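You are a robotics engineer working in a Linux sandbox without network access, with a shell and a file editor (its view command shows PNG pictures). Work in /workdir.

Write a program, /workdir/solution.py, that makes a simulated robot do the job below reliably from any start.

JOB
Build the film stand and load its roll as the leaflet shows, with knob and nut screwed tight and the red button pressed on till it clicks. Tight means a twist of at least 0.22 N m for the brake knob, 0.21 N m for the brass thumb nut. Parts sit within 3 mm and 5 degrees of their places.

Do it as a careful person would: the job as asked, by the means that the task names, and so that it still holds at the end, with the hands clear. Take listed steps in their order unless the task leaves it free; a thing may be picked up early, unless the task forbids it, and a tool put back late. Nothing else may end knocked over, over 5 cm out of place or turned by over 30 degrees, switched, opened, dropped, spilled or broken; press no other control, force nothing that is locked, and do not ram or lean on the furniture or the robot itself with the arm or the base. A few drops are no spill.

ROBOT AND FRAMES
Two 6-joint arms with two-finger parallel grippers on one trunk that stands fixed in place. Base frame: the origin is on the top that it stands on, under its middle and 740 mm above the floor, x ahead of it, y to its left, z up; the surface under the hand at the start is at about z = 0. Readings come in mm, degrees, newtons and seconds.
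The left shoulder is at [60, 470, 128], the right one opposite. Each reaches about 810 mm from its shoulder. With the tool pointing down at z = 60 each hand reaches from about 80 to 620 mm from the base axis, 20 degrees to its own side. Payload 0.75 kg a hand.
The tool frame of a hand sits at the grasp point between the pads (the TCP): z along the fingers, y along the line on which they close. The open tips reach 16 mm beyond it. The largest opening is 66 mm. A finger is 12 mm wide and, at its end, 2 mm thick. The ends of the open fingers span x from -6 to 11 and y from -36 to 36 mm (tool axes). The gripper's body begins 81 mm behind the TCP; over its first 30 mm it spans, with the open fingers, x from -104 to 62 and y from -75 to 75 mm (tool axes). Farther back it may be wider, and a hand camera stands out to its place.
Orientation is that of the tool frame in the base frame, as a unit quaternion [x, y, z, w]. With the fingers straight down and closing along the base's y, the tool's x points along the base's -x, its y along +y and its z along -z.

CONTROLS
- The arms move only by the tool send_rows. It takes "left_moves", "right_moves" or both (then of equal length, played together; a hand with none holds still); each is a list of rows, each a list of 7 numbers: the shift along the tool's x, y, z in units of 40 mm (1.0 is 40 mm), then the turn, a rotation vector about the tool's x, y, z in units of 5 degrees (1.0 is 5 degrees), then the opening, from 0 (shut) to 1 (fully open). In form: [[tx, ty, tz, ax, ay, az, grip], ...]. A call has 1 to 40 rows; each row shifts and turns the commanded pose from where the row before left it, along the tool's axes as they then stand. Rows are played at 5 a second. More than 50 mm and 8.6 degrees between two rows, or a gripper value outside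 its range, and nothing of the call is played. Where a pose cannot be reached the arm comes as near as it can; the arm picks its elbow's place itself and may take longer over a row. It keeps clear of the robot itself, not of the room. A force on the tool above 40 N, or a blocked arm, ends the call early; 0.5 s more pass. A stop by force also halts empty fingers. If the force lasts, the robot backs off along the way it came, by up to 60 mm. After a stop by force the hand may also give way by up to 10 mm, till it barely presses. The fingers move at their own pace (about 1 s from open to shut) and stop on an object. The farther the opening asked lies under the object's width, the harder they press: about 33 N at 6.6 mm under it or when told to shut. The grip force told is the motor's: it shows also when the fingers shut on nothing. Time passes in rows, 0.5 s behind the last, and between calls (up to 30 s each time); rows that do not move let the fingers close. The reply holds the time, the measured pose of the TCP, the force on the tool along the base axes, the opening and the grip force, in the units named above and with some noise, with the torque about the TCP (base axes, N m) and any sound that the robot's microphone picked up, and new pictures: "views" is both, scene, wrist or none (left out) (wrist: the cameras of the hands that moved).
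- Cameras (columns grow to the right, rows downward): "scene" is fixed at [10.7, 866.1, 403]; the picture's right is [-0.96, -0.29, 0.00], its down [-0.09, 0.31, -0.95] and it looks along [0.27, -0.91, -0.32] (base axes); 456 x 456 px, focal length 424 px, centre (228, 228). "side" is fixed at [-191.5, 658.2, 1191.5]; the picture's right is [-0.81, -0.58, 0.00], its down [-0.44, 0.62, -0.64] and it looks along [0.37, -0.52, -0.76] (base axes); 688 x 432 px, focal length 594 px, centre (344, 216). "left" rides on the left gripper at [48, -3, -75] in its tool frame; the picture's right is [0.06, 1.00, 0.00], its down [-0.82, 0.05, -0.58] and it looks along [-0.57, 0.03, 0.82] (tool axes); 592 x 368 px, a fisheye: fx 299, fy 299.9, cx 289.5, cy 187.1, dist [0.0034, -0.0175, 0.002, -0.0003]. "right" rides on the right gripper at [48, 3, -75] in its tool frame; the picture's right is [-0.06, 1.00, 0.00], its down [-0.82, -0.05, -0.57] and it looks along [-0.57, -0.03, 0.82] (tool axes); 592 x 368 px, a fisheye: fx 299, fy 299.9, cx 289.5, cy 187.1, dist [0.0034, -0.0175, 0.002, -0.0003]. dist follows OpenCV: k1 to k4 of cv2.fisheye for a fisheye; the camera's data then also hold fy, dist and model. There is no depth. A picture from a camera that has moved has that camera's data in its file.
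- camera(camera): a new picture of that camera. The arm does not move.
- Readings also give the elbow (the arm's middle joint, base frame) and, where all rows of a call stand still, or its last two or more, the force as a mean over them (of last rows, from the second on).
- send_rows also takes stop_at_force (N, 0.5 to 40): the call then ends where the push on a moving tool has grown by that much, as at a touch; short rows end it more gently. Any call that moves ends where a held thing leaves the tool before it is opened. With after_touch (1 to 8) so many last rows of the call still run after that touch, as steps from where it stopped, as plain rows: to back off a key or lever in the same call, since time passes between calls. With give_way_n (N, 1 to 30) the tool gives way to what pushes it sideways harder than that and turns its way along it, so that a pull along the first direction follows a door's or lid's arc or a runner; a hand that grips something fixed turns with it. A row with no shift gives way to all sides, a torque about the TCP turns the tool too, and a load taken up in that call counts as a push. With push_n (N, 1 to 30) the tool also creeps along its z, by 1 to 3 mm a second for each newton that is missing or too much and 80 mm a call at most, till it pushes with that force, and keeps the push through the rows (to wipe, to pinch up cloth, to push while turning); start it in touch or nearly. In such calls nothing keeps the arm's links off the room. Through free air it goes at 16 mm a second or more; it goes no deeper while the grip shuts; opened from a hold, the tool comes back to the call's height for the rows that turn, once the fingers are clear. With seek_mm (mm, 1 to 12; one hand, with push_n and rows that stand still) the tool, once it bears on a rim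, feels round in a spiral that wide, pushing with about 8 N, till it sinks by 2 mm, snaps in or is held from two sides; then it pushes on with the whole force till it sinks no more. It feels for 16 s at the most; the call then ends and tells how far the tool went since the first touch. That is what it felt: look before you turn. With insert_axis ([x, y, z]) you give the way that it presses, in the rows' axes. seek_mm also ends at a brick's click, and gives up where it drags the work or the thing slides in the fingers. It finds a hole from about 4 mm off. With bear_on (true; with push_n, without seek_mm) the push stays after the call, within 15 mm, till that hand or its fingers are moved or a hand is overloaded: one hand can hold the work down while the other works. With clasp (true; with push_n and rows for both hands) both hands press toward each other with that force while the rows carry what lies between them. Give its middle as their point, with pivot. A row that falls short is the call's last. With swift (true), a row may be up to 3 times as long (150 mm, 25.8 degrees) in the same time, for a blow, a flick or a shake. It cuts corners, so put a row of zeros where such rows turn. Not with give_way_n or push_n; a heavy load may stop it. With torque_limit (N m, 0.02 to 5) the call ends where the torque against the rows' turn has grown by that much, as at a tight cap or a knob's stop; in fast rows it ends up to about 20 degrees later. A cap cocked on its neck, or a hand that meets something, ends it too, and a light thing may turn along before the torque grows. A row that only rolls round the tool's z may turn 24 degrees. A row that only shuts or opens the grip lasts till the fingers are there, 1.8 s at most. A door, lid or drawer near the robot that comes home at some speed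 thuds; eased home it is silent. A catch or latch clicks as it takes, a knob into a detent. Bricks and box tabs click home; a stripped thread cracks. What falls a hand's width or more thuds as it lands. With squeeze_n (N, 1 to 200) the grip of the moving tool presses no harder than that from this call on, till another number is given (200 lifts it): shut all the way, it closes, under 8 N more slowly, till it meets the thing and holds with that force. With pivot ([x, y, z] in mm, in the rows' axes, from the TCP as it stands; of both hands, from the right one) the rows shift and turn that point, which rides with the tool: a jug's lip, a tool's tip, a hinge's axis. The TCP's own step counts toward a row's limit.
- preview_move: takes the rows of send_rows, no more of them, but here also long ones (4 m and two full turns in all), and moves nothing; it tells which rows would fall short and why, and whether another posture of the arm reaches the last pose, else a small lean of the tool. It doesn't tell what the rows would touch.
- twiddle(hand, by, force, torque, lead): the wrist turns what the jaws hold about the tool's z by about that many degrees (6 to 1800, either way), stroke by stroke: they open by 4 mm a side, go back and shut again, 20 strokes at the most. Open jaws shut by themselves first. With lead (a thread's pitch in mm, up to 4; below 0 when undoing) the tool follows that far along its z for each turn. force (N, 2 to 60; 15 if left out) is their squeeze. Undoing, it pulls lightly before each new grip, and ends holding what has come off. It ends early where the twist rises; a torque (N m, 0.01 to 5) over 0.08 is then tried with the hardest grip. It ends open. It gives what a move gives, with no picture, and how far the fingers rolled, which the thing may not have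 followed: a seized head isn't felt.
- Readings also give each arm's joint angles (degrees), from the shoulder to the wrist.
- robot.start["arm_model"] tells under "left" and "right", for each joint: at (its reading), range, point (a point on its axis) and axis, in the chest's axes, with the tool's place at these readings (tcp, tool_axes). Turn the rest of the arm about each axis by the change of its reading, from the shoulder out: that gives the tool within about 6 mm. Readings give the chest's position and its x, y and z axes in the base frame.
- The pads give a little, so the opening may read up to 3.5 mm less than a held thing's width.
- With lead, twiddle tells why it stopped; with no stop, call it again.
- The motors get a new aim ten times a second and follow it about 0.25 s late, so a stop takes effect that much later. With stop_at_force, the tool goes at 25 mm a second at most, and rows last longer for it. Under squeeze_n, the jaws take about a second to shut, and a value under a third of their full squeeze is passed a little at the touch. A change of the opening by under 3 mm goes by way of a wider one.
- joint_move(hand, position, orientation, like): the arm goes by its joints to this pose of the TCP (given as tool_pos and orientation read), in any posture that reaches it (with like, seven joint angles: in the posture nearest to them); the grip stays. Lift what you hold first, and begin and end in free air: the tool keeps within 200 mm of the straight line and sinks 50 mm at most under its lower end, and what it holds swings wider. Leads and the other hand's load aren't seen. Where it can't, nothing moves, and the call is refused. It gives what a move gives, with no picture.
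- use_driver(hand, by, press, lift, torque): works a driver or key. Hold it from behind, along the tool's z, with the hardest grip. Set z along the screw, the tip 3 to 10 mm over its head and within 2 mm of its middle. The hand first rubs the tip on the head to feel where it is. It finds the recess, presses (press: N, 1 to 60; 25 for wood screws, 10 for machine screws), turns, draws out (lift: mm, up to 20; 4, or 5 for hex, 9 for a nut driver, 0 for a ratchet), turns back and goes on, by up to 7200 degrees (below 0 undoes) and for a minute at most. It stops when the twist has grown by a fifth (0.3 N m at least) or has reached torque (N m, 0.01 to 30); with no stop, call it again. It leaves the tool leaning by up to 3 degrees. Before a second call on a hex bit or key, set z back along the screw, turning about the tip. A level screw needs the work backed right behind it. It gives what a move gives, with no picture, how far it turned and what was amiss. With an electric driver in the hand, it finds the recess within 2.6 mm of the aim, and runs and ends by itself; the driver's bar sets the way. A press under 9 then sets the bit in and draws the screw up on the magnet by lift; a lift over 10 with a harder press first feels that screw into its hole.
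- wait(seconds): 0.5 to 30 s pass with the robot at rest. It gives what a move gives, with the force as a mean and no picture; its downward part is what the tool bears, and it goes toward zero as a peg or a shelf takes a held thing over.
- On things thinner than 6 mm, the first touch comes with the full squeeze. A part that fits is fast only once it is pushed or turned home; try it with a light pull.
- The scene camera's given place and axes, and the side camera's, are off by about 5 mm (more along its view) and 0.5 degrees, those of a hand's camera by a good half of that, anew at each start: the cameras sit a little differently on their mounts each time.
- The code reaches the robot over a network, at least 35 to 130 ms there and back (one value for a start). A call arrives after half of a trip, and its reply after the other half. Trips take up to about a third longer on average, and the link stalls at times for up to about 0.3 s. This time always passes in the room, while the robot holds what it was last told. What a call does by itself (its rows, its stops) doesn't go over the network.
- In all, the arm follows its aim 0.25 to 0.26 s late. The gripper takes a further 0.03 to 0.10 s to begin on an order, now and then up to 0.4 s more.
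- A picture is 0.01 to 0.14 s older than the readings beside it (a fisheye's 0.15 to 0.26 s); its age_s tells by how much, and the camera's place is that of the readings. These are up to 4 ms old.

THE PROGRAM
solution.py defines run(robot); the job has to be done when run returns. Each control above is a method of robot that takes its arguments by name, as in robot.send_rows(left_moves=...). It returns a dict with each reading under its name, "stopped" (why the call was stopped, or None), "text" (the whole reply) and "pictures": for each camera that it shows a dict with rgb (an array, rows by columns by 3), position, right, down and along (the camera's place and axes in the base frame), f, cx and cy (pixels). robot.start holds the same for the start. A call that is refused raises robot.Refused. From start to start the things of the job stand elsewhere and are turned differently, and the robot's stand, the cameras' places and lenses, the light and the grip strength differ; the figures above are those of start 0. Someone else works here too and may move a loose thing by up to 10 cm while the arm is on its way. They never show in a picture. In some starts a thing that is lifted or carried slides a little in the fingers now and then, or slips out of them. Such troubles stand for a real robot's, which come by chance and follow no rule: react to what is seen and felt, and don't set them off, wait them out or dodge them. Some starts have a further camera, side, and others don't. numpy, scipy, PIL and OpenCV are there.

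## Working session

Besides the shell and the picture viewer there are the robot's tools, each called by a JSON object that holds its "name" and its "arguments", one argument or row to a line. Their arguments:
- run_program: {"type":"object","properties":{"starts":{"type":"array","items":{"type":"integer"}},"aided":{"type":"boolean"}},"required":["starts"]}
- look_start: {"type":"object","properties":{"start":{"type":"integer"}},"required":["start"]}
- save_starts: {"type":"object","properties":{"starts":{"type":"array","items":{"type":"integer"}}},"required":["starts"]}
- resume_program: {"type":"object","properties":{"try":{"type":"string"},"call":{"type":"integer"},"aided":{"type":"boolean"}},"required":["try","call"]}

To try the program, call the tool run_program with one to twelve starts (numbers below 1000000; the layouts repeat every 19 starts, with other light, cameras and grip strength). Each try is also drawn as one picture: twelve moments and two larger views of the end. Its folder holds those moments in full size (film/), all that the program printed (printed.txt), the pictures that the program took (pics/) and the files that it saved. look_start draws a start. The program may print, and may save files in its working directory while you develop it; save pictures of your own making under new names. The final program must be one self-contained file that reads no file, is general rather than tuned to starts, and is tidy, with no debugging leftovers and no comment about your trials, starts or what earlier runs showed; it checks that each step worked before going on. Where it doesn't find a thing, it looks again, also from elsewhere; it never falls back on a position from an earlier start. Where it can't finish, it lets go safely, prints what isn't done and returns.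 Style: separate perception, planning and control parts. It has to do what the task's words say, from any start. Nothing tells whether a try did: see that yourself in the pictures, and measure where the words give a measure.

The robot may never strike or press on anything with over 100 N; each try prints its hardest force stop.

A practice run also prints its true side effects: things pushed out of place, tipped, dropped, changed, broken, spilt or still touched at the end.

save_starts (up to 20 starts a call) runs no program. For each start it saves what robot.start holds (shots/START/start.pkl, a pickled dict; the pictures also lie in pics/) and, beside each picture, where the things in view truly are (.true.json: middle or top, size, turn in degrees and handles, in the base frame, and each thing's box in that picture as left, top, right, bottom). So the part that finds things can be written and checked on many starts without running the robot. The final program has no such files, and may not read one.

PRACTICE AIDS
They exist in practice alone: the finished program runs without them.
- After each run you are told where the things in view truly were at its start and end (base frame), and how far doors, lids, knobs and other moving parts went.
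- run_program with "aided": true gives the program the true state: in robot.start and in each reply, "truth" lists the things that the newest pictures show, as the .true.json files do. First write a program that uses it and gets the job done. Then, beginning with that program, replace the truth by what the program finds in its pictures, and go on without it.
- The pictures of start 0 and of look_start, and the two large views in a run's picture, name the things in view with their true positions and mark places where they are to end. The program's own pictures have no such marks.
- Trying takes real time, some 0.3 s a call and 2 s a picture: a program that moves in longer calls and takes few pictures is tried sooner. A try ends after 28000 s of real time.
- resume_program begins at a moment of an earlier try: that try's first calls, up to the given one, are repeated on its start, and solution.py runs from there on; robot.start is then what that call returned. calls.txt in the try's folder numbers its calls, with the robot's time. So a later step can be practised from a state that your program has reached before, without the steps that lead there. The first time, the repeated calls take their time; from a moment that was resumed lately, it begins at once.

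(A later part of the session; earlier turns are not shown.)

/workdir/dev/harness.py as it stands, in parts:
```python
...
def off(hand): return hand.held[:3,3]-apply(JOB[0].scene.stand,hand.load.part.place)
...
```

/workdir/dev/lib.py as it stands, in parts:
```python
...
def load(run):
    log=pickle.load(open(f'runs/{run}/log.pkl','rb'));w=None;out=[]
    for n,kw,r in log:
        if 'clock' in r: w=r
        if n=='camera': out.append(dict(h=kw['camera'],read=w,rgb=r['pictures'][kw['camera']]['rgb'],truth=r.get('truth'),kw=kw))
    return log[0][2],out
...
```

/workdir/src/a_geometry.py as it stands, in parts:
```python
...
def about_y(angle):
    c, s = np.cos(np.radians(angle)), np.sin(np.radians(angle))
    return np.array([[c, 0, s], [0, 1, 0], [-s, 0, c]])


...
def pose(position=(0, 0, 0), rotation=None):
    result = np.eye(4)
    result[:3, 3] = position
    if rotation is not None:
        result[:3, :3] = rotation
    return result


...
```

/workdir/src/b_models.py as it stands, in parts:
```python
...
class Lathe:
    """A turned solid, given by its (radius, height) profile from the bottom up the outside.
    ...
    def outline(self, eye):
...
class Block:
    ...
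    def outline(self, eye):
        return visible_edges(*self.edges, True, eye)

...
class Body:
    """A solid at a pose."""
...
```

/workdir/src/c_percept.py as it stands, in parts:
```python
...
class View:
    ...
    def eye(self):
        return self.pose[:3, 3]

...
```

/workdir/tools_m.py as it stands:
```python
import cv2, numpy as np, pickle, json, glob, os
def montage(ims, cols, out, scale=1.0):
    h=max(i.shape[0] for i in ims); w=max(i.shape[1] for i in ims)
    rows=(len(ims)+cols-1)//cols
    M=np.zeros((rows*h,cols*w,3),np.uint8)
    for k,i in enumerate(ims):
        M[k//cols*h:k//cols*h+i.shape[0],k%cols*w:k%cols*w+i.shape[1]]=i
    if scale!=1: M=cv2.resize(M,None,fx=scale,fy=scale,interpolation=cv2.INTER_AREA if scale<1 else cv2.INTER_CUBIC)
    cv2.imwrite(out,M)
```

```bash
cd /workdir && cat > tmp/u8.py <<'EOF'
exec(open('dev/off.py').read())
st=pickle.load(open('shots/0/start.pkl','rb'));ims=[]
M=[Body(Lathe([(0,0),(52,0),(52,45),(42,45),(42,95),(0,95)]),np.eye(4)),Body(Lathe([(0,0),(24,0),(24,640),(0,640)]),pose((-12,0,80),about_y(-21)))]
for c in ('scene','side'):
    p=st['pictures'][c];im=cv2.resize(p['rgb'][...,::-1],None,fx=2,fy=2,interpolation=cv2.INTER_CUBIC);im=(255*(im/255.)**.6).astype(np.uint8);R=np.array([p['right'],p['down'],p['along']])
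    for b in M:
        P=b.outline(np.array(p['position'])).points;L=(P-p['position'])@R.T;u=L[:,:2]/L[:,2:]*p['f']+[p['cx'],p['cy']]
        for q in u: cv2.circle(im,tuple((2*q).round().astype(int).tolist()),1,(0,255,255),-1)
    ims.append(im[:, :600] if c=='scene' else im[:,700:])
montage(ims,2,'tmp/u8.png')
EOF
python3 tmp/u8.py
```

```text
(no output)
```

View /workdir/tmp/u8.png

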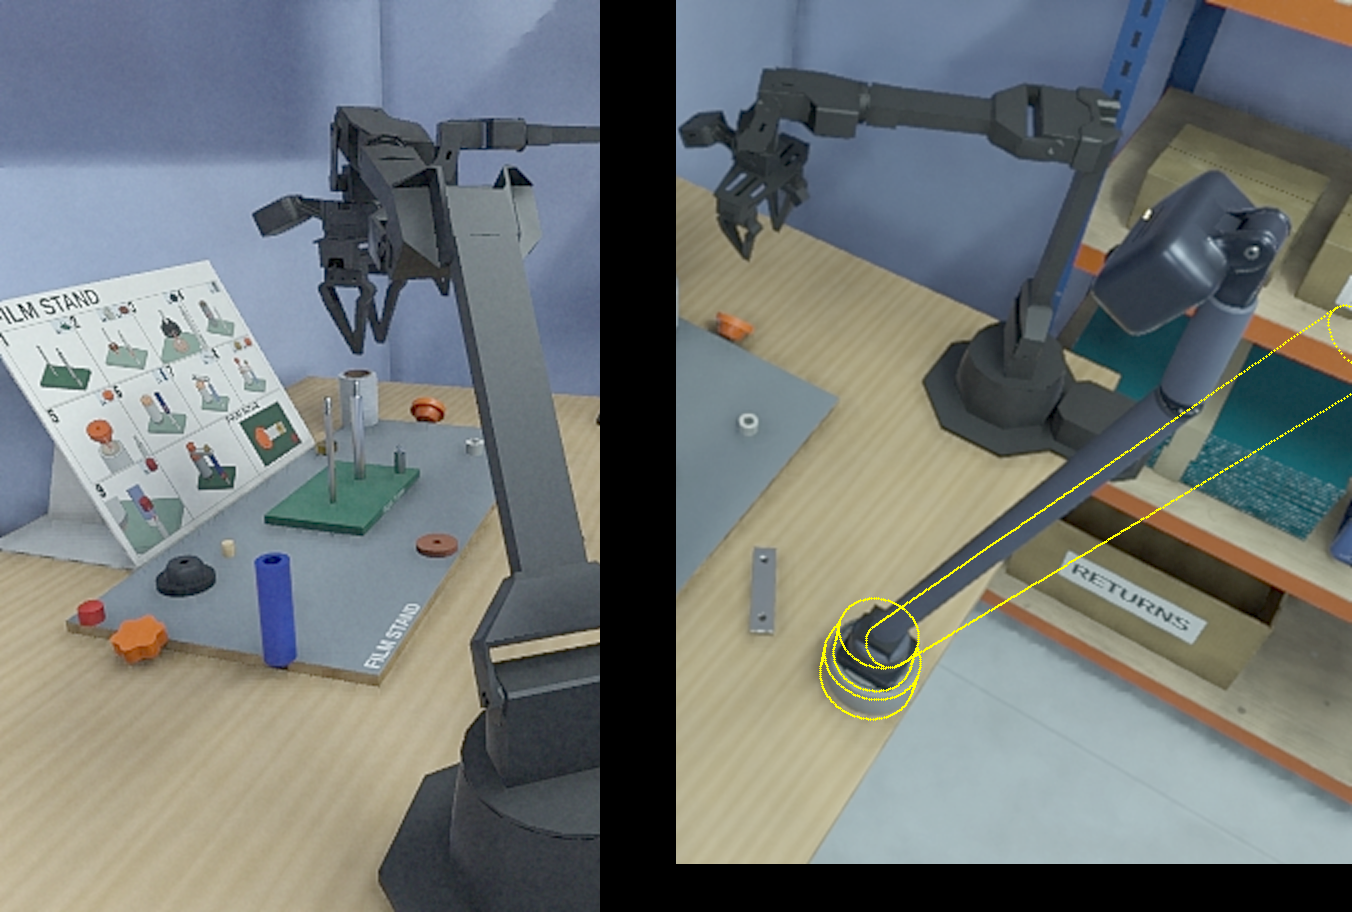

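```bash
cd /workdir && wc -l src/*.py dev/*.py build.py && cat build.py && cat src/a_geometry.py src/b_models.py
```

```text
   117 src/a_geometry.py
   455 src/b_models.py
   305 src/c_percept.py
   383 src/d_scene.py
   307 src/e_plan.py
   188 src/f_control.py
   410 src/g_job.py
    25 dev/cam.py
    32 dev/e1.py
    20 dev/e2.py
    16 dev/e3.py
    18 dev/e4.py
    15 dev/e5.py
    32 dev/exp_common.py
    40 dev/fit0.py
    78 dev/harness.py
    32 dev/kin.py
    14 dev/layouts.py
    51 dev/lib.py
     1 dev/none.py
    28 dev/off.py
     4 build.py
  2571 total
import glob,sys
s=''.join(open(f).read() for f in sorted(glob.glob('/workdir/src/*.py')))
if len(sys.argv)>1: s+='\n'+open('/workdir/dev/harness.py').read()+'\n'+'\n'.join(open(f).read() for f in sys.argv[1:])
open('/workdir/solution.py','w').write(s);compile(s,'solution.py','exec');print(len(s.splitlines()),'lines')
"""Build the film stand and load its roll, in the order of the leaflet.

The file has five parts: geometry, models of the things, perception, planning and control,
followed by the job itself. Lengths are in mm and angles in degrees. A pose is a 4 x 4 matrix.
"""
import copy
import functools
import itertools
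import re
from dataclasses import dataclass, replace

import cv2
import numpy as np
from scipy.spatial.transform import Rotation

HANDS = ("left", "right")
UP = np.array([0.0, 0.0, 1.0])


class Trouble(Exception):
    """A step did not work out."""


# ======================================================================================
# Geometry
# ======================================================================================

def unit(v):
    v = np.asarray(v, float)
    return v / np.maximum(np.linalg.norm(v, axis=-1, keepdims=True), 1e-9)


def cross(a, b):
    """The cross product along the last axis; quicker than numpy's for small arrays."""
    a, b = np.asarray(a), np.asarray(b)
    return a[..., [1, 2, 0]] * b[..., [2, 0, 1]] - a[..., [2, 0, 1]] * b[..., [1, 2, 0]]


def turn(vector):
    """Rotation matrix of a rotation vector."""
    return cv2.Rodrigues(np.radians(np.asarray(vector, float)))[0]


def turn_vector(matrix):
    return Rotation.from_matrix(matrix).as_rotvec(degrees=True)


def about_y(angle):
    c, s = np.cos(np.radians(angle)), np.sin(np.radians(angle))
    return np.array([[c, 0, s], [0, 1, 0], [-s, 0, c]])


def about_z(angle):
    c, s = np.cos(np.radians(angle)), np.sin(np.radians(angle))
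    return np.array([[c, -s, 0], [s, c, 0], [0, 0, 1]])


def angle_between(a, b):
    return float(np.degrees(np.arccos(np.clip(unit(a) @ unit(b), -1, 1))))


def swing(a, b):
    """The least rotation that takes direction a to direction b."""
    axis = cross(a, b)
    if np.linalg.norm(axis) < 1e-9:
        axis = cross(a, [0.6, 0.8, 0.1])
    return turn(unit(axis) * angle_between(a, b))


def pose(position=(0, 0, 0), rotation=None):
    result = np.eye(4)
    result[:3, 3] = position
    if rotation is not None:
        result[:3, :3] = rotation
    return result


def invert(p):
    return pose(-p[:3, :3].T @ p[:3, 3], p[:3, :3].T)


def apply(p, points):
    return np.asarray(points, float) @ p[:3, :3].T + p[:3, 3]


def shifted(p, vector):
    """The pose moved along the base axes."""
    return pose(vector) @ p


def raised(p, height):
    return shifted(p, UP * height)


def step(six):
    """Pose of a shift and a rotation vector."""
    return pose(six[:3], turn(six[3:]))


def difference(a, b):
    """Shift and rotation vector that lead from pose a to pose b, in the axes of a."""
    d = invert(a) @ b
    return np.r_[d[:3, 3], turn_vector(d[:3, :3])]


def between(a, b, share):
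    return a @ step(difference(a, b) * share)


def distance(a, b):
    return float(np.linalg.norm(a[:3, 3] - b[:3, 3]))


def turned_about(p, point, rotation):
    """The pose turned about a point, both given in the base frame."""
    return pose(point, rotation) @ pose(-np.asarray(point, float)) @ p


# ======================================================================================
# Models: solids, the parts, the stand, the arm and its gripper
# ======================================================================================

@dataclass
class Outline:
    """Points on the edges of a solid. On its silhouette, tangent x sight line points inward."""
    points: np.ndarray
    tangents: np.ndarray
    silhouette: np.ndarray

    def __len__(self):
        return len(self.points)

    def __getitem__(self, keep):
        return Outline(self.points[keep], self.tangents[keep], self.silhouette[keep])

    def moved(self, p):
        return Outline(apply(p, self.points), self.tangents @ p[:3, :3].T, self.silhouette)

    @staticmethod
    def join(outlines):
        return Outline(*(np.concatenate([getattr(o, name) for o in outlines])
                         for name in ("points", "tangents", "silhouette")))


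def visible_edges(points, tangents, first, second, convex, eye):
    """Those edge points that show from the eye, given the normals of the two faces at each."""
    sight = eye - points
    facing_first, facing_second = (first * sight).sum(1) > 0, (second * sight).sum(1) > 0
    silhouette = facing_first != facing_second
    keep = (facing_first & facing_second) | (silhouette & convex)
    side = np.where((cross(sight, tangents) * (first + second)).sum(1) > 0, -1, 1)
    return Outline(points, tangents * side[:, None], silhouette)[keep]


def spread(start, end, spacing):
    """Evenly spaced points on a line, and its direction at each."""
    start, end = np.asarray(start, float), np.asarray(end, float)
    count = max(1, round(np.linalg.norm(end - start) / spacing))
    shares = (np.arange(count) + 0.5) / count
    return start + shares[:, None] * (end - start), np.tile(unit(end - start), (count, 1))


class Lathe:
    """A turned solid, given by its (radius, height) profile from the bottom up the outside.

    Radii beyond `lobed_from` are those of a six-lobed star with grooves `groove` deep.
    """

    def __init__(self, profile, at=(0, 0), groove=0.0, lobed_from=np.inf, spacing=2.5):
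        self.at = np.array([*at, 0.0])
        self.spacing, self.groove, self.lobed_from = spacing, groove, lobed_from
        corners = np.array(profile, float)
        runs = unit(np.roll(corners, -1, 0) - corners)
        self.walls = [(a, b) for a, b in zip(corners, np.roll(corners, -1, 0))
                      if b[1] > a[1] and min(a[0], b[0]) > 0]
        self.slabs = np.array([(a[1], b[1], min(a[0], b[0]), max(a[0], b[0])) for a, b in self.walls])
        rings = [self._ring(corner, before, after)
                 for corner, before, after in zip(corners, np.roll(runs, 1, 0), runs)
                 if corner[0] > 0 and before @ after < 0.97]
        self.rings = [np.concatenate(column) for column in zip(*rings)]
        self.mantles = [self._mantle(a, b) for a, b in self.walls if b[1] - a[1] > 2.5]

    def _rim(self, radius, angles):
        """Points and outward normals of the cross-section with that (greatest) radius."""
        depth = self.groove if radius > self.lobed_from else 0.0
        reach, slope = radius - depth * (1 - np.cos(6 * angles)) / 2, -3 * depth * np.sin(6 * angles)
        outward = np.c_[np.cos(angles), np.sin(angles), 0 * angles]
        around = cross(UP, outward)
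        return outward * reach[:, None], unit(outward * reach[:, None] - around * slope[:, None])

    def _ring(self, corner, before, after):
        count = max(12, round(2 * np.pi * corner[0] / self.spacing))
        points, outward = self._rim(corner[0], np.arange(count) * 2 * np.pi / count)
        first, second = (outward * run[1] - UP * run[0] for run in (before, after))
        convex = np.full(count, before[0] * after[1] - before[1] * after[0] > 0)
        return points + UP * corner[1], cross(UP, outward), first, second, convex

    def _mantle(self, low, high):
        angles = np.radians(np.arange(0, 361, 2.0))
        (bottom, outward), (top, _) = self._rim(low[0], angles), self._rim(high[0], angles)
        count = round((high[1] - low[1]) / self.spacing)
        normals = outward * (high[1] - low[1]) - UP * (high[0] - low[0])
        return bottom + UP * low[1], top + UP * high[1], normals, (np.arange(count)[:, None] + 0.5) / count

    def outline(self, eye):
        eye = eye - self.at
        pieces = [visible_edges(*self.rings, eye)]
        for low, high, normals, shares in self.mantles:
            facing = (normals * (eye - low)).sum(1)
            for k in np.flatnonzero(facing[:-1] * facing[1:] < 0):
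                rise = high[k] - low[k]
                pieces.append(Outline(low[k] + shares * rise, np.sign(facing[k]) * unit(rise) + 0 * shares,
                                      np.ones(len(shares), bool)))
        return Outline.join(pieces).moved(pose(self.at))

    def hides(self, points, eye, margin):
        """Which points lie behind the solid, grown by the margin, as seen from the eye."""
        start, sight = points - self.at, eye - points
        low, high, inner, outer = self.slabs.T
        radius = outer if margin > 0 else inner - self.groove * (inner > self.lobed_from)
        climb = np.where(abs(sight[:, 2:]) < 1e-9, 1e-9, sight[:, 2:])
        ends = (low - margin - start[:, 2:]) / climb, (high + margin - start[:, 2:]) / climb
        enter, leave = np.maximum(np.minimum(*ends), 0), np.minimum(np.maximum(*ends), 1)
        nearest = -(start * sight)[:, :2].sum(1) / np.maximum((sight[:, :2] ** 2).sum(1), 1e-9)
        share = np.clip(nearest[:, None], enter, np.maximum(enter, leave))
        off_axis = np.hypot(start[:, :1] + share * sight[:, :1], start[:, 1:2] + share * sight[:, 1:2])
        return ((leave > enter) & (off_axis < radius + margin)).any(1)

    def gap(self, points):
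        """Distance of points from the solid; its bores count as filled."""
        local = points - self.at
        low, high, _, outer = self.slabs.T
        sideways = np.hypot(local[..., :1], local[..., 1:2]) - outer
        lengthwise = np.maximum(low - local[..., 2:], local[..., 2:] - high)
        outside = np.hypot(np.maximum(sideways, 0), np.maximum(lengthwise, 0))
        return (outside + np.minimum(np.maximum(sideways, lengthwise), 0)).min(-1)

    def skin(self):
        """Points that cover the outer walls."""
        angles = np.radians(np.arange(0, 360, 15.0))
        levels = [corner for a, b in self.walls for corner in np.linspace(a, b, 2 + int((b[1] - a[1]) / 8))]
        return np.concatenate([self._rim(r, angles)[0] + UP * z for r, z in levels]) + self.at


class Block:
    """A box between two corners, with round holes (x, y, radius) through it from the top."""

    def __init__(self, low, high, holes=(), spacing=2.5):
        self.middle, self.half = (np.add(low, high)) / 2, np.subtract(high, low) / 2
        self.spacing, pieces, axes = spacing, [], np.eye(3)
        for k, (s, t) in itertools.product(range(3), itertools.product((-1, 1), repeat=2)):
            first, second = s * axes[k - 1], t * axes[k - 2]
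            middle = self.middle + (first + second) * self.half
            points, tangents = spread(middle - axes[k] * self.half, middle + axes[k] * self.half, spacing)
            pieces.append((points, tangents, points * 0 + first, points * 0 + second))
        angles = np.radians(np.arange(0, 360, 22.5))
        outward = np.c_[np.cos(angles), np.sin(angles), 0 * angles]
        for (x, y, radius), s in itertools.product(holes, (-1, 1)):
            points = outward * radius + [x, y, self.middle[2] + s * self.half[2]]
            pieces.append((points, cross(UP, outward), outward * 0 + s * UP, outward * 0 + s * UP))
        self.edges = [np.concatenate(column) for column in zip(*pieces)]

    def outline(self, eye):
        return visible_edges(*self.edges, True, eye)

    def hides(self, points, eye, margin):
        start, sight = points - self.middle, eye - points
        sight = np.where(abs(sight) < 1e-9, 1e-9, sight)
        ends = (-self.half - margin - start) / sight, (self.half + margin - start) / sight
        return np.minimum(np.maximum(*ends).min(1), 1) > np.maximum(np.minimum(*ends).max(1), 0)

    def gap(self, points):
        beyond = abs(points - self.middle) - self.half
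        return np.linalg.norm(np.maximum(beyond, 0), axis=-1) + np.minimum(beyond.max(-1), 0)

    def skin(self):
        return self.edges[0][::2]


class Slab(Block):
    """A flat block that is known by the border of its top; where its sides look like the top, by the far border."""

    def __init__(self, low, high, spacing, sides_alike):
        super().__init__(low, high, spacing=spacing)
        self.sides_alike = sides_alike

    def outline(self, eye):
        edges = super().outline(eye)
        on_top = edges.points[:, 2] > self.middle[2] + self.half[2] - 1e-6
        edges = edges[on_top & (edges.silhouette | (not self.sides_alike))]
        return Outline(edges.points, edges.tangents, np.ones(len(edges), bool))

    def hides(self, points, eye, margin):
        return super().hides(points, eye, margin) & (margin > 0)


@dataclass(frozen=True)
class Colour:
    """Mean and spread of log red over green, log blue over green and log brightness.

    Colours are measured against the grey of the board.
    """
    mean: tuple
    spread: tuple

    def likeness(self, tints):
        off = (tints - np.float32(self.mean)) / np.float32(self.spread)
        return 1 / (1 + ((off * off).sum(-1) / 6) ** 3)


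@dataclass
class Body:
    """A solid at a pose."""
    solid: object
    pose: np.ndarray
    colour: Colour = None

    def moved(self, p):
        return Body(self.solid, p @ self.pose, self.colour)

    def outline(self, eye):
        local_eye = apply(invert(self.pose), eye)
        edges = self.solid.outline(local_eye)
        edges = edges[~self.solid.hides(edges.points, local_eye, -0.3)]
        backed = self.solid.hides(edges.points, 2 * edges.points - local_eye, -0.3)
        return Outline(edges.points, edges.tangents, edges.silhouette & ~backed).moved(self.pose)

    def hides(self, points, eye, margin):
        back = invert(self.pose)
        return self.solid.hides(apply(back, points), apply(back, eye), margin)

    def gap(self, points):
        return self.solid.gap(apply(invert(self.pose), points))

    def skin(self):
        return apply(self.pose, self.solid.skin())


def tube(bore, outer, height):
    return Lathe([(bore, 0), (outer, 0), (outer, height), (bore, height)])


def rod(at, shoulder, top):
    """A rod on the plate: 8 mm thick at its end, and 14 mm thick up to its shoulder if it has one."""
    foot = [(7, PLATE_TOP), (7, shoulder - 1), (6, shoulder), (4, shoulder)] if shoulder else [(4, PLATE_TOP)]
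    return Lathe([(0, PLATE_TOP), *foot, (4, top - 1), (3, top), (0, top)], at=at)


# The stand's frame lies on the table under the middle of its plate; x points away from the robot.
# The board's frame is the same, until the stand is pushed about on the board.
BOARD_TOP, PLATE_TOP = 12.0, 26.0
GREY = Colour((0.0, 0.0, 0.0), (0.035, 0.045, 0.4))
GREEN = Colour((-0.47, -0.28, -0.45), (0.11, 0.11, 0.4))
BOARD = Slab((-170, -330, 0), (130, 330, BOARD_TOP), 8, sides_alike=False)
PLATE = Slab((-59.7, -94.7, BOARD_TOP), (59.7, 94.7, PLATE_TOP), 4, sides_alike=True)
SPINDLE = rod((0, 40), None, 151.2)
POST = rod((0, -40), 132, 151.2)
STUD = rod((-40, -75), 52.5, 61.5)
PEG = Lathe([(0, BOARD_TOP), (6, BOARD_TOP), (6, 26), (0, 26)], at=(60, 170))
WHITE = Colour((0.05, -0.07, 0.5), (0.07, 0.08, 0.4))
LEAFLET = Slab((0, -210, -80), (300, 210, 0), 10, sides_alike=False)
LEAFLET_BEHIND_STAND = pose((145, 0, 5), about_y(-60))
# The bench has a wall behind it, a rack on its right and a shelf above it.
WALLS = [Block((350, -700, 0), (450, 700, 900), spacing=100), Block((-700, -700, 0), (450, -608, 900), spacing=100),
         Block((0, -700, 690), (450, 700, 900), spacing=100)]
# What the robot itself has standing on the bench, in the base frame.
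MAST = Lathe([(0, 0), (62, 0), (62, 45), (45, 45), (45, 700), (0, 700)])
PEDESTALS = [Lathe([(0, 0), (105, 0), (105, 20), (60, 20), (60, 140), (0, 140)], at=(60, y)) for y in (470, -470)]


@dataclass(eq=False)
class Part:
    """A part in its own frame: z runs up from its underside, as it is to sit on the stand."""
    name: str
    solid: object
    colour: Colour
    place: tuple            # where the frame's origin belongs, in the stand's frame
    band: tuple             # the heights between which the pads take it
    width: float            # its width there
    reversible: bool = False
    period: float = 0.0     # it looks alike after this turn about z; 0 for any turn
    torque: float = 0.0     # the twist at which it is tight, in N m, if it is screwed on

    def skin(self):
        return self.solid.skin()

    @property
    def height(self):
        return self.skin[:, 2].max()

    @property
    def radius(self):
        return np.linalg.norm(self.skin[:, :2], axis=1).max()

    @property
    def to_middle(self):
        return pose(UP * self.height / 2)

    def at(self, where):
        return Body(self.solid, where, self.colour)

    def middle(self, where):
        return apply(where, UP * self.height / 2)


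ORANGE = Colour((0.85, -0.9, -0.2), (0.15, 0.3, 0.4))
DISC = Part("brake disc", tube(4.5, 22, 8), Colour((0.58, -0.32, -0.5), (0.07, 0.09, 0.5)),
            (0, 40, 26), (0, 8), 44, reversible=True)
COLLAR = Part("collar", tube(7.5, 12, 16), Colour((0.05, -0.07, 0.25), (0.06, 0.07, 0.5)),
              (0, -40, 26), (0, 16), 24, reversible=True)
LOWER_PLUG = Part("lower core plug",
                  Lathe([(4.5, 0), (28, 0), (28, 8), (18.7, 8), (18.7, 19), (15.5, 23), (4.5, 23)]),
                  Colour((0.01, 0.02, -1.15), (0.07, 0.07, 0.25)), (0, 40, 34), (8, 19), 37.4)
ROLL = Part("film roll",
            Lathe([(19, 0), (22, 0), (22, 2.4), (28.8, 2.4), (28.8, 77.6), (22, 77.6), (22, 80), (19, 80)]),
            Colour((0.06, -0.04, 0.2), (0.07, 0.08, 0.4)), (0, 40, 42), (3, 77), 57.6, reversible=True)
UPPER_PLUG = Part("upper core plug",
                  Lathe([(4.4, 0), (15.5, 0), (18.7, 4), (18.7, 15), (28, 15), (28, 25), (4.4, 25)]),
                  ORANGE, (0, 40, 107), (15, 25), 56)
ROLLER = Part("guide roller", tube(7.5, 14, 88), Colour((-0.3, 0.88, -0.7), (0.18, 0.2, 0.45)),
              (0, -40, 42), (0, 88), 28, reversible=True)
BAR = Part("bridge bar", Block((-14, -58, 0), (14, 58, 10), holes=[(0, 40, 4.6), (0, -40, 4.6)]),
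           Colour((0.06, -0.03, 0.2), (0.07, 0.08, 0.7)), (0, 0, 132), (0, 10), 28, reversible=True, period=180)
KNOB = Part("brake knob",
            Lathe([(4.2, 0), (9, 0), (9, 8), (22.3, 8), (22.3, 22), (0, 22)], groove=4, lobed_from=15),
            ORANGE, (0, 40, 142), (8, 22), 37, period=60, torque=0.22)
NUT = Part("brass thumb nut", Lathe([(4.2, 0), (8, 0), (8, 5), (14.7, 5), (14.7, 16), (4.2, 16)]),
           Colour((0.33, -0.95, -0.6), (0.1, 0.2, 0.55)), (0, -40, 142), (5, 16), 29.4, torque=0.21)
BUTTON = Part("red button", Lathe([(4, 0), (11, 0), (11, 14), (8, 15.5), (4, 16.6), (0, 17)]),
              Colour((1.35, -0.11, -0.7), (0.2, 0.1, 0.45)), (-40, -75, 52.5), (0, 14), 22)
PARTS = (DISC, COLLAR, LOWER_PLUG, ROLL, UPPER_PLUG, ROLLER, BAR, KNOB, NUT, BUTTON)
SLIDING_PARTS = (DISC, COLLAR, LOWER_PLUG, UPPER_PLUG)
FASTENERS = (KNOB, NUT, BUTTON)
THREAD_LENGTH = 6.7


def entry_height(part):
    """How far above its place a part has to be to pass over the end of its rod."""
    return (STUD if part is BUTTON else SPINDLE).slabs[:, 1].max() - part.place[2]


def fit_height(part):
    """How far above its place a part comes to a close fit: at its rod's end, the post's shoulder or the plug's cone."""
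    if part is ROLL:
        return LOWER_PLUG.place[2] + LOWER_PLUG.height - part.place[2]
    return BAR.place[2] - part.place[2] if part in (COLLAR, ROLLER) else entry_height(part)


@dataclass
class Load:
    """A part in the fingers: its pose in the tool's frame, and its width between the pads."""
    part: Part
    pose: np.ndarray
    width: float

    def body(self, tool):
        return self.part.at(tool @ self.pose)

    def tool_for(self, where):
        return where @ invert(self.pose)

    def opening(self, play):
        return min(FULL_OPENING, round(self.width + 2 * play))


def read_pose(reading, hand):
    return pose(reading[f"{hand}_tool_pos"], Rotation.from_quat(reading[f"{hand}_orientation"]).as_matrix())


class Arm:
    """The kinematics of one arm. Joint angles are counted as those of the right arm."""
    UPPER_ARM, FOREARM, HAND = np.array([59.55, 0, 300]), 300.0, 199.7
    LOW, HIGH = np.array([-170, -100, 20, -165, 12, -168]), np.array([170, 68, 165, 165, 122, 168])

    def __init__(self, hand, start):
        self.hand = hand
        self.shoulder = np.add(start["chest position"], start["arm_model"][hand]["point"][1]).round()
        self.signs = np.array([-1, 1, 1, -1, 1, -1]) if hand == "left" else np.ones(6)

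    def joints_of(self, reading):
        """The joint angles in a reading; from the tool's pose where it tells them, which it does more finely."""
        coarse = np.delete(reading[f"{self.hand}_joint angles"], 2) * self.signs
        fine = self.inverse(read_pose(reading, self.hand))
        return fine if fine is not None and abs(fine - coarse).max() < 1.5 else coarse

    def as_read(self, joints):
        return np.insert(joints * self.signs, 2, 0).tolist()

    def links(self, q):
        """Poses of the upper arm, the forearm, the wrist and the tool."""
        upper = pose(self.shoulder, about_z(q[0]) @ about_y(q[1]))
        fore = upper @ pose(self.UPPER_ARM, about_y(q[2]))
        wrist = fore @ pose(UP * self.FOREARM, about_z(q[3]) @ about_y(q[4]))
        return upper, fore, wrist, wrist @ pose(UP * self.HAND, about_z(q[5]))

    def forward(self, q):
        return self.links(q)[3]

    def inverse(self, tool):
        """Joint angles for a tool pose, elbow up; None if it is out of reach."""
        wrist = tool[:3, 3] - tool[:3, 2] * self.HAND - self.shoulder
        a, b = np.linalg.norm(self.UPPER_ARM), self.FOREARM
        cosine = (wrist @ wrist - a * a - b * b) / (2 * a * b)
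        if abs(cosine) > 1:
            return None
        bend, crank = np.arccos(cosine), np.arctan2(self.UPPER_ARM[0], self.UPPER_ARM[2])
        lean = np.arctan2(np.hypot(*wrist[:2]), wrist[2]) - np.arctan2(b * np.sin(bend), a + b * cosine)
        q = np.degrees([np.arctan2(wrist[1], wrist[0]), lean - crank, bend + crank])
        m = (about_z(q[0]) @ about_y(q[1] + q[2])).T @ tool[:3, :3]
        return np.r_[q, np.degrees([np.arctan2(m[1, 2], m[0, 2]), np.arccos(np.clip(m[2, 2], -1, 1)),
                                    np.arctan2(m[2, 1], -m[2, 0])])]

    def allows(self, q):
        return q is not None and bool(((q > self.LOW) & (q < self.HIGH)).all())

    def weight_torques(self, q, borne=0.0):
        """Torque about each joint, in N m, of the arm's own weight, less the newtons that are borne under the tool."""
        upper, fore, wrist, tool = self.links(q)
        masses = [(1, 0.8, apply(upper, (20, 0, 206))), (2, 0.32, apply(fore, (0, 0, 105))),
                  (3, 0.41, apply(fore, (0, 0, 251))), (4, 0.12, apply(wrist, (0, 0, 45))),
                  (5, 0.6, apply(tool, (-12, 0, -90))), (5, -borne / 9.81, apply(tool, PAD_MIDDLE))]
        joints = [(upper, UP), (upper, upper[:3, 1]), (fore, fore[:3, 1]),
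                  (wrist, fore[:3, 2]), (wrist, wrist[:3, 1]), (wrist, tool[:3, 2])]
        torques = np.zeros(6)
        for j, (link, axis) in enumerate(joints):
            x, y, _ = sum(mass * (centre - link[:3, 3]) for carrier, mass, centre in masses if carrier >= j)
            torques[j] = 9.81e-3 * (x * axis[1] - y * axis[0])
        return torques


# The gripper in its tool frame. A finger's y is counted outward from its pad.
FULL_OPENING, FINGER_TIP = 66.0, 16.5
PAD_MIDDLE = np.array([4.5, 0, 8])
FINGERS_DOWN = np.diag([-1.0, 1.0, -1.0])
FINGER_BORDER = np.array([(-26.9, 7.5, -52.7), (-1.4, 0.33, 16.9), (11.15, 0.35, 16.85),
                          (9.5, 1.73, 14.2), (20.0, 25.45, -39.1)])
FINGER_SECTIONS = np.array([(-81, -28, 32, 42), (-45, -28, 32, 42), (-26, -17, 17.5, 20), (-12, -12, 15.5, 13),
                            (0, -7, 14, 7.7), (FINGER_TIP, -1.5, 11, 2)])
HOUSING = [((-62, -75, -111), (62, 75, -81)), ((34, -22, -100), (66, 22, -68)),
           ((-104, -25, -125), (-62, 25, -81)), ((-60, -45, -200), (45, 45, -111))]


def on_side(side, position, yaw=0.0, pitch=0.0):
    """A tool pose given for the left hand, mirrored for the right one."""
    sign = 1 if side == "left" else -1
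    return pose(np.multiply(position, [1, sign, 1]), about_z(sign * yaw) @ about_y(-pitch) @ FINGERS_DOWN)


def finger_section(z):
    """Least x, greatest x and thickness of a finger at that z."""
    return [np.interp(z, FINGER_SECTIONS[:, 0], FINGER_SECTIONS[:, k]) for k in (1, 2, 3)]


def box_surface(low, high, spacing):
    """Points on the faces of a box; on its border, if it is flat."""
    ticks = [np.linspace(a, b, 1 + int(np.ceil((b - a) / spacing))) for a, b in zip(low, high)]
    points = np.stack(np.meshgrid(*ticks), -1).reshape(-1, 3)
    return points[(((points == low) | (points == high)) & np.less(low, high)).any(1)]


@functools.cache
def gripper_surface(opening):
    """Points on the gripper, and the room that each has to keep: the more, the farther from the tips."""
    layers = []
    for z in (FINGER_TIP, 12, 6, 0, -6, -12, -19, -26, -35, -45, -57, -69):
        back, front, thickness = finger_section(z)
        layers.append(box_surface((back, opening / 2, z), (front, opening / 2 + thickness, z), 6.5 - z / 12))
    finger = np.concatenate(layers)
    points = np.concatenate([finger, finger * [1, -1, 1], *(box_surface(*box, 14 if box[0][2] > -150 else 24)
                                                            for box in HOUSING)])
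    return points, 1 + 0.055 * (FINGER_TIP - points[:, 2])
```

```bash
cd /workdir && cat src/g_job.py | head -520
```

```text
# ======================================================================================
# The job
# ======================================================================================

class Handler:
    """Moves the hands about the bench: to look for parts, to take them and to set them down."""
    PARKING = (330, 450, 260)
    STAND_LOOKOUTS = (((330, 110, 270), -50, 0), ((250, 110, 280), -50, -10), ((400, 150, 250), -40, 10), ((300, 30, 280), -70, 0))
    LOOKOUTS = (((170, 190, 270), -10, -15), ((290, 230, 270), 0, -15), ((400, 230, 260), 0, -10), ((490, 250, 220), 10, 0))
    MOST_LOOKS = 14

    def __init__(self, robot):
        self.link, self.vision, self.scene = Link(robot), Vision(robot.start), None
        self.hands = {side: Hand(self.link, side, self.vision) for side in HANDS}
        self.parked = set()

    def planner(self, part=None):
        return Planner(self.scene, self.vision.calibrations, part)

    def _travel(self, hand, tool):
        end = hand.joints_for(tool)
        if self.scene is None:
            hand.travel([end])
        else:
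            hand.travel(self.planner().route(hand.side, hand.joints, end, round(max(hand.width, hand.opening)), hand.load))

    def go(self, hand, tool):
        """Take the hand to a pose by a clear route, once the other hand is out of the way."""
        for other in self.hands.values():
            if other is not hand:
                self.park(other)
        self.parked.discard(hand.side)
        self._travel(hand, tool)

    def park(self, hand):
        if hand.side not in self.parked:
            self._travel(hand, on_side(hand.side, self.PARKING))
            self.parked.add(hand.side)

    def look(self, hand):
        return self.vision.see(hand.shoot(), self.scene, hand.load)

    def look_round(self, spots, weights, part=None):
        """Views of the spots, each from where the weighty ones that have shown least so far show best."""
        while True:
            side, tool, shown = self.planner(part).lookout(self.vision.cameras, spots, weights)
            self.hands[side].opening = FULL_OPENING
            self.go(self.hands[side], tool)
            yield self.look(self.hands[side])
            weights = weights * (1 - 0.85 * shown)

    def _shot_of_stand(self, hand):
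        for lookout in self.STAND_LOOKOUTS:
            self.go(hand, on_side(hand.side, *lookout))
            shot = hand.shoot()
            if self.vision.stand_in(shot) is not None:
                return shot
        raise Trouble("the stand is nowhere to be seen")

    def survey(self):
        """Find the stand and the parts."""
        shots = []
        for side, hand in self.hands.items():
            self.vision.cameras[side].find_mount(self.link.robot.start["pictures"][side]["rgb"], FULL_OPENING)
            shots.append(self._shot_of_stand(hand))
            for lookout in self.LOOKOUTS:
                self.go(hand, on_side(side, *lookout))
                shots.append(hand.shoot())
        self.scene, views = self.vision.first_scene(shots)
        find_parts(PARTS, views, self.scene)
        spots = self.scene.work_area()
        shown = [self.vision.cameras[shot.side].would_show(self.vision.tool_in(shot), spots, self.scene.parts()) for shot in shots]
        self._search(PARTS, spots, np.prod(1 - 0.85 * np.array(shown), axis=0), self.scene.stand[:3, 3], reach=350)

    def _search(self, parts, spots, weights, centre, reach):
        """Look round till the parts are found, most of all within reach of the centre."""
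        near = np.exp(-0.5 * (np.linalg.norm((spots - centre)[:, :2], axis=1) / reach) ** 2)
        views = self.look_round(spots, weights * (0.02 + near))
        for _ in range(self.MOST_LOOKS):
            if all(part in self.scene.loose for part in parts):
                return
            find_parts(parts, [next(views)], self.scene)

    def search(self, part):
        spots = self.scene.work_area()
        self._search([part], spots, np.ones(len(spots)), self.scene.last_seen.get(part, self.scene.stand[:3, 3]), reach=80)
        if part not in self.scene.loose:
            raise Trouble("it is nowhere to be seen")

    def close_in(self, part, plan):
        """Look at the part from where the plan goes in. Gives the plan fitted to it; None if it has to be made anew."""
        hand, expected = self.hands[plan.side], self.scene.loose[part]
        hand.opening = FULL_OPENING
        self.go(hand, hover_over(plan.tool))
        view = self.look(hand)
        sighting = sight(part, expected, [view], self.scene, 5, 6)
        if sighting.support < 0.62:
            self.scene.forget(part)
            find_parts([part], [view], self.scene)
            return None
        self.scene.loose[part] = sighting.pose
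        tool = follow(part, plan.tool, expected, sighting.pose)
        change = max(np.linalg.norm(part.middle(sighting.pose) - part.middle(expected)), np.linalg.norm(difference(plan.tool, tool)[3:]))
        if change < 2.5 or (change < 8 and self.planner(part).pick_cost(plan.side, plan.load, tool) is not None):
            return replace(plan, tool=tool)
        return None

    def grip(self, plan):
        """Go in from the hover and close on the part."""
        hand, part = self.hands[plan.side], plan.load.part
        hand.opening = plan.load.opening(Planner.PICK_PLAY)
        hand.glide(plan.tool @ pose(-UP * 30), learn=True)
        hand.glide(plan.tool @ pose(-UP * 12), pace=6, learn=True)
        hand.glide(plan.tool, pace=4)
        if distance(hand.tool, plan.tool) > 3:
            hand.settle(plan.tool, PAD_MIDDLE, sideways=3, upright=2, tries=3)
        if distance(hand.tool, plan.tool) > 5:
            raise Trouble("the fingers do not get round it")
        load = replace(plan.load, pose=invert(hand.tool) @ plan.tool @ plan.load.pose)
        load.pose[1, 3] -= part.middle(load.pose)[1]
        hand.set_opening(0)
        if not -4.5 < hand.width - load.width < (7 if part is KNOB else 2):
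            raise Trouble("the fingers did not close on it")
        hand.load = load
        self.scene.forget(part)
        return hand

    def inspect_load(self, hand):
        """See how the part sits in the fingers; tells whether it could be made out."""
        view = self.look(hand)
        load, support = fit_load(hand.load, view, hand.tool, self.scene.rods())
        if support > 0.58:
            hand.load = load
        return support > 0.58

    @staticmethod
    def release(hand):
        """Let go. The button is let go while the hand still bears on it, as easing off first can pull it up."""
        part, opening, hand.load = hand.load.part, hand.load.opening(Planner.RELEASE_PLAY), None
        if part is not BUTTON:
            hand.relax()
        hand.set_opening(opening)

    def set_down(self, hand, where):
        part = hand.load.part
        self.go(hand, raised(hand.load.tool_for(where), 35))
        self.inspect_load(hand)
        goal = follow(part, hand.tool, hand.held, where)
        hand.glide(raised(goal, 14), learn=True)
        hand.glide(goal, pace=3, push=3)
        self.release(hand)
        self.scene.loose[part] = where
        hand.glide(hover_over(goal))

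    def back_off(self, hand):
        """Draw the hand up out of whatever it is in; a part that it holds comes off its rod."""
        height = 45.0
        if hand.load and self.scene.ground(hand.held[:3, 3]) == PLATE_TOP:
            height = hand.load.part.place[2] + entry_height(hand.load.part) + Planner.OVER_ROD - hand.held[2, 3]
        elif not hand.load and hand.opening < hand.width + 3:
            hand.set_opening(min(FULL_OPENING, hand.width + 12))
        hand.relax()
        for rise in np.arange(height, 0, -10):
            if self.planner().posture(hand.side, raised(hand.tool, rise)) is not None:
                hand.glide(raised(hand.tool, rise))
                break


class Job(Handler):
    """Builds the stand, part by part."""
    MOST_STEPS, MOST_TROUBLES, MOST_STROKES = 30, 7, 12
    SIGHT_ERROR = 3.0
    FREE_TWIST, TWIST_MARGIN, BEARING = 0.14, 0.18, 9.0

    def __init__(self, robot):
        super().__init__(robot)
        self.checked, self.tight = set(), set()

    def build(self):
        self.survey()
        for k, part in enumerate(PARTS):
            if self.would_be_shut_in(part, PARTS[:k]):
                self.persist(part, self.move_aside, lambda part, before=PARTS[:k]: not self.would_be_shut_in(part, before))
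        for part in PARTS:
            self.persist(part, self.advance, self.is_done)

    def persist(self, part, take_step, is_reached):
        """Take steps with a part till the aim is reached, setting things right after each trouble."""
        troubles = 0
        for _ in range(self.MOST_STEPS):
            try:
                take_step(part)
            except Trouble as trouble:
                print(f"{part.name}: {trouble}")
                troubles += 1
                self.recover()
            if is_reached(part):
                return
            if troubles == self.MOST_TROUBLES:
                break
        raise Trouble(f"no way on was found with the {part.name}")

    def recover(self):
        """Get the hands free and empty."""
        for hand in self.hands.values():
            for _ in range(0 if hand.side in self.parked else 3):
                try:
                    self.free(hand)
                    break
                except Trouble as trouble:
                    print(f"{hand.side} hand: {trouble}")

    def free(self, hand):
        if hand.load and hand.has_lost_load:
            part, held, hand.load = hand.load.part, hand.held, None
            self.scene.last_seen[part] = part.middle(held)
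            if np.hypot(*(held - self.scene.place_of(part))[:2, 3]) < 20:
                self.scene.mounted[part] = self.scene.place_of(part)
        self.back_off(hand)
        if hand.load:
            self.set_down(hand, self.planner(hand.load.part).resting_place(hand.side, hand.load))

    def would_be_shut_in(self, part, before):
        """Whether the part lies so near the stand that it cannot be taken once the parts before it are on."""
        where = self.scene.loose.get(part)
        if where is None or distance(where, self.scene.stand) > 160:
            return False
        later = Planner(self.scene.with_mounted(before), self.vision.calibrations, part)
        return not later.can_take(where) and self.planner(part).can_take(where)

    def move_aside(self, part):
        self.carry(part, self.planner(part).by_stopover(self.scene.loose[part]))

    def is_done(self, part):
        if part not in self.checked or self.scene.height_on_rod(part) > 1:
            return False
        return self.link.has_clicked if part is BUTTON else part in self.tight or not part.torque

    def advance(self, part):
        """Take the next step with the part, by where it is now."""
        if part in self.scene.loose:
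            planner, where = self.planner(part), self.scene.loose[part]
            self.carry(part, planner.direct(where) or planner.by_stopover(where))
        elif part not in self.scene.mounted:
            self.search(part)
        elif part not in self.checked:
            self.check(part)
        elif part.torque:
            self.screw(part)
        else:
            self.push_home(part)

    def carry(self, part, plan):
        """Take a loose part to its rod, or to its stopover."""
        if not plan:
            self.scene.forget(part)
            raise Trouble("there is no way to take it")
        if plan := self.close_in(part, plan):
            hand = self.grip(plan)
            hand.glide(raised(hand.tool, 40))
            if plan.stopover is None:
                self.mount(hand)
            else:
                self.set_down(hand, plan.stopover)

    def line_up(self, hand):
        """Hold the load over its rod. Gives the choice of its place, and the tool's pose that would put it there."""
        part, choice = hand.load.part, None
        for _ in range(3):
            before, choice = hand.load, self.planner(part).mount(hand.side, hand.load) or choice
            if not choice:
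                raise Trouble("it cannot be put on as it is held")
            self.go(hand, raised(before.tool_for(choice.where), entry_height(part) + Planner.OVER_ROD))
            if not self.inspect_load(hand):
                raise Trouble("it does not show in the fingers")
            if distance(before.pose, hand.load.pose) < 4 and angle_between(before.pose[:3, 2], hand.load.pose[:3, 2]) < 5:
                break
        return choice, follow(part, hand.tool, hand.held, choice.where)

    @staticmethod
    def enter(hand, goal):
        """Bring the load into its close fit, feeling for the hole if it lands on the rim; tells whether it went in."""
        part = hand.load.part
        gate, (plunge, needed) = raised(goal, fit_height(part)), (9, 1.5) if part in FASTENERS else (12, 3.5)
        in_below = part.place[2] + fit_height(part) - needed
        hand.settle(raised(goal, entry_height(part) + 7), hand.load.pose[:3, 3], sideways=0.7)
        if fit_height(part) < entry_height(part):
            hand.glide(raised(gate, 17), pace=6, start=raised(goal, entry_height(part) + 7))
            hand.settle(raised(gate, 7), hand.load.pose[:3, 3], sideways=0.9, tries=3, hemmed_in=True)
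        hand.glide(raised(gate, -plunge), pace=3, start=raised(gate, 7))
        if hand.held[2, 3] > in_below:
            hand.glide(raised(gate, 3))
            hand.seek(force=6, reach=5)
        return hand.held[2, 3] < in_below

    def seat(self, hand, goal, drop):
        """Bring the load as far down its rod as the fingers can, let go and draw up."""
        part = hand.load.part
        height = THREAD_LENGTH if part.torque else drop
        hand.glide(raised(goal, height), pace=6)
        for force in () if drop else (8, 14, 20, 26, 32) if part is BUTTON else (6,):
            if not self.link.has_clicked:
                hand.glide(raised(goal, height - 1), push=force)
        self.scene.mounted[part] = raised(self.scene.place_of(part), THREAD_LENGTH * bool(part.torque))
        self.release(hand)
        hand.glide(raised(goal, entry_height(part) + Planner.OVER_ROD), pace=12)

    def mount(self, hand):
        self.link.sounds.clear()
        for _ in range(4):
            choice, goal = self.line_up(hand)
            if self.enter(hand, goal):
                return self.seat(hand, goal, choice.drop)
            self.back_off(hand)
        raise Trouble("it does not go onto its rod")

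    def check(self, part):
        """See whether the part is on its rod, and how high: from where the hand is, then from elsewhere."""
        spots = apply(self.scene.mounted[part], part.skin * [1.3, 1.3, 1])
        here = (self.look(hand) for hand in self.hands.values() if hand.side not in self.parked)
        for view in itertools.islice(itertools.chain(here, self.look_round(spots, np.ones(len(spots)), part)), 4):
            if (off := find_on_rod(part, view, self.scene)) is not None:
                height, spin = off[2] if off[2] > self.SIGHT_ERROR else 0, off[5] if part is KNOB else 0
                self.scene.mounted[part] = self.scene.place_of(part) @ pose(UP * height, about_z(spin))
                self.checked.add(part)
                return
        self.scene.forget(part)
        self.tight.discard(part)
        raise Trouble("it does not show on its rod")

    def push_home(self, part):
        """Take hold of a part that has not gone home on its rod, and push it down."""
        self.checked.discard(part)
        plan = self.planner(part).direct(self.scene.mounted[part])
        if not plan:
            raise Trouble("it has not gone home, and the fingers cannot get at it")
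        drop = self.planner(part).mount(plan.side, plan.load).drop
        goal = raised(plan.tool, -self.scene.height_on_rod(part))
        self.hands[plan.side].opening = FULL_OPENING
        self.go(self.hands[plan.side], hover_over(plan.tool))
        self.look(self.hands[plan.side])
        self.seat(self.grip(plan), goal, drop)

    def take_hold(self, hand, part, axis):
        """Turn the open hand back by whole lobes of the knob, see where the part is, and grip it there. Gives its height."""
        hand.roll(-KNOB.period * ((hand.joints[5] + 160) // KNOB.period), pace=24)
        off = find_on_rod(part, self.look(hand), self.scene)
        off = np.zeros(6) if off is None else off
        centre = apply(self.scene.place_of(part), (*off[:2], Planner.TURNING_HEIGHT))
        hand.settle(pose(centre, swing(hand.tool[:3, 2], axis) @ hand.tool[:3, :3]), (0, 0, 0), sideways=0.9, upright=2.5, tries=5)
        hand.set_opening(0)
        if hand.width < part.width - 4:
            raise Trouble("the fingers did not close on it")
        return off[2]

    def stroke(self, hand, part, pace):
        """Turn on as far as the wrist goes: at one go while the part runs free, else in small steps. Tells whether it is tight.

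        The hand bears down all the while, which keeps the stand from turning along.
        """
        hand.bear_down(self.BEARING)
        twists = [0.0, hand.twist_on(5)]
        while hand.joints[5] < 152 and hand.width > part.width - 4 and len(twists) < 30:
            if max(twists[-3:]) < self.FREE_TWIST and hand.roll(153 - hand.joints[5], pace, torque_limit=self.FREE_TWIST)["stopped"]:
                hand.bear_down(self.BEARING)
            twists.append(hand.twist_on(5))
            if np.mean(twists[-2:]) > part.torque + self.TWIST_MARGIN:
                return True
        return False

    def screw(self, part):
        """Run a part down its thread stroke by stroke, till the twist is well over its mark."""
        side, tool = self.planner().turning(part)
        hand = self.hands[side]
        self.checked.discard(part)
        hand.opening = turning_opening(part)
        self.go(hand, raised(tool, 10))
        for _ in range(self.MOST_STROKES):
            height = self.take_hold(hand, part, tool[:3, 2])
            tight = self.stroke(hand, part, pace=16 if height > 2 else 9)
            hand.relax()
            hand.set_opening(turning_opening(part))
            hand.glide(raised(hand.tool, 10))
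            if tight:
                return self.tight.add(part)
        raise Trouble("it does not get tight")

    def stand_clear(self):
        """Put down whatever is held, and take the hands away."""
        if any(hand.load for hand in self.hands.values()):
            self.recover()
        for hand in self.hands.values():
            try:
                if hand.load:
                    self.release(hand)
                self.park(hand)
            except Trouble as trouble:
                print(f"The {hand.side} hand could not be parked: {trouble}")


def run(robot):
    job = Job(robot)
    try:
        job.build()
        print("The film stand is built and loaded.")
    except Trouble as trouble:
        print(f"Stopped: {trouble}. Not done:", ", ".join(part.name for part in PARTS if not job.is_done(part)))
    job.stand_clear()
```

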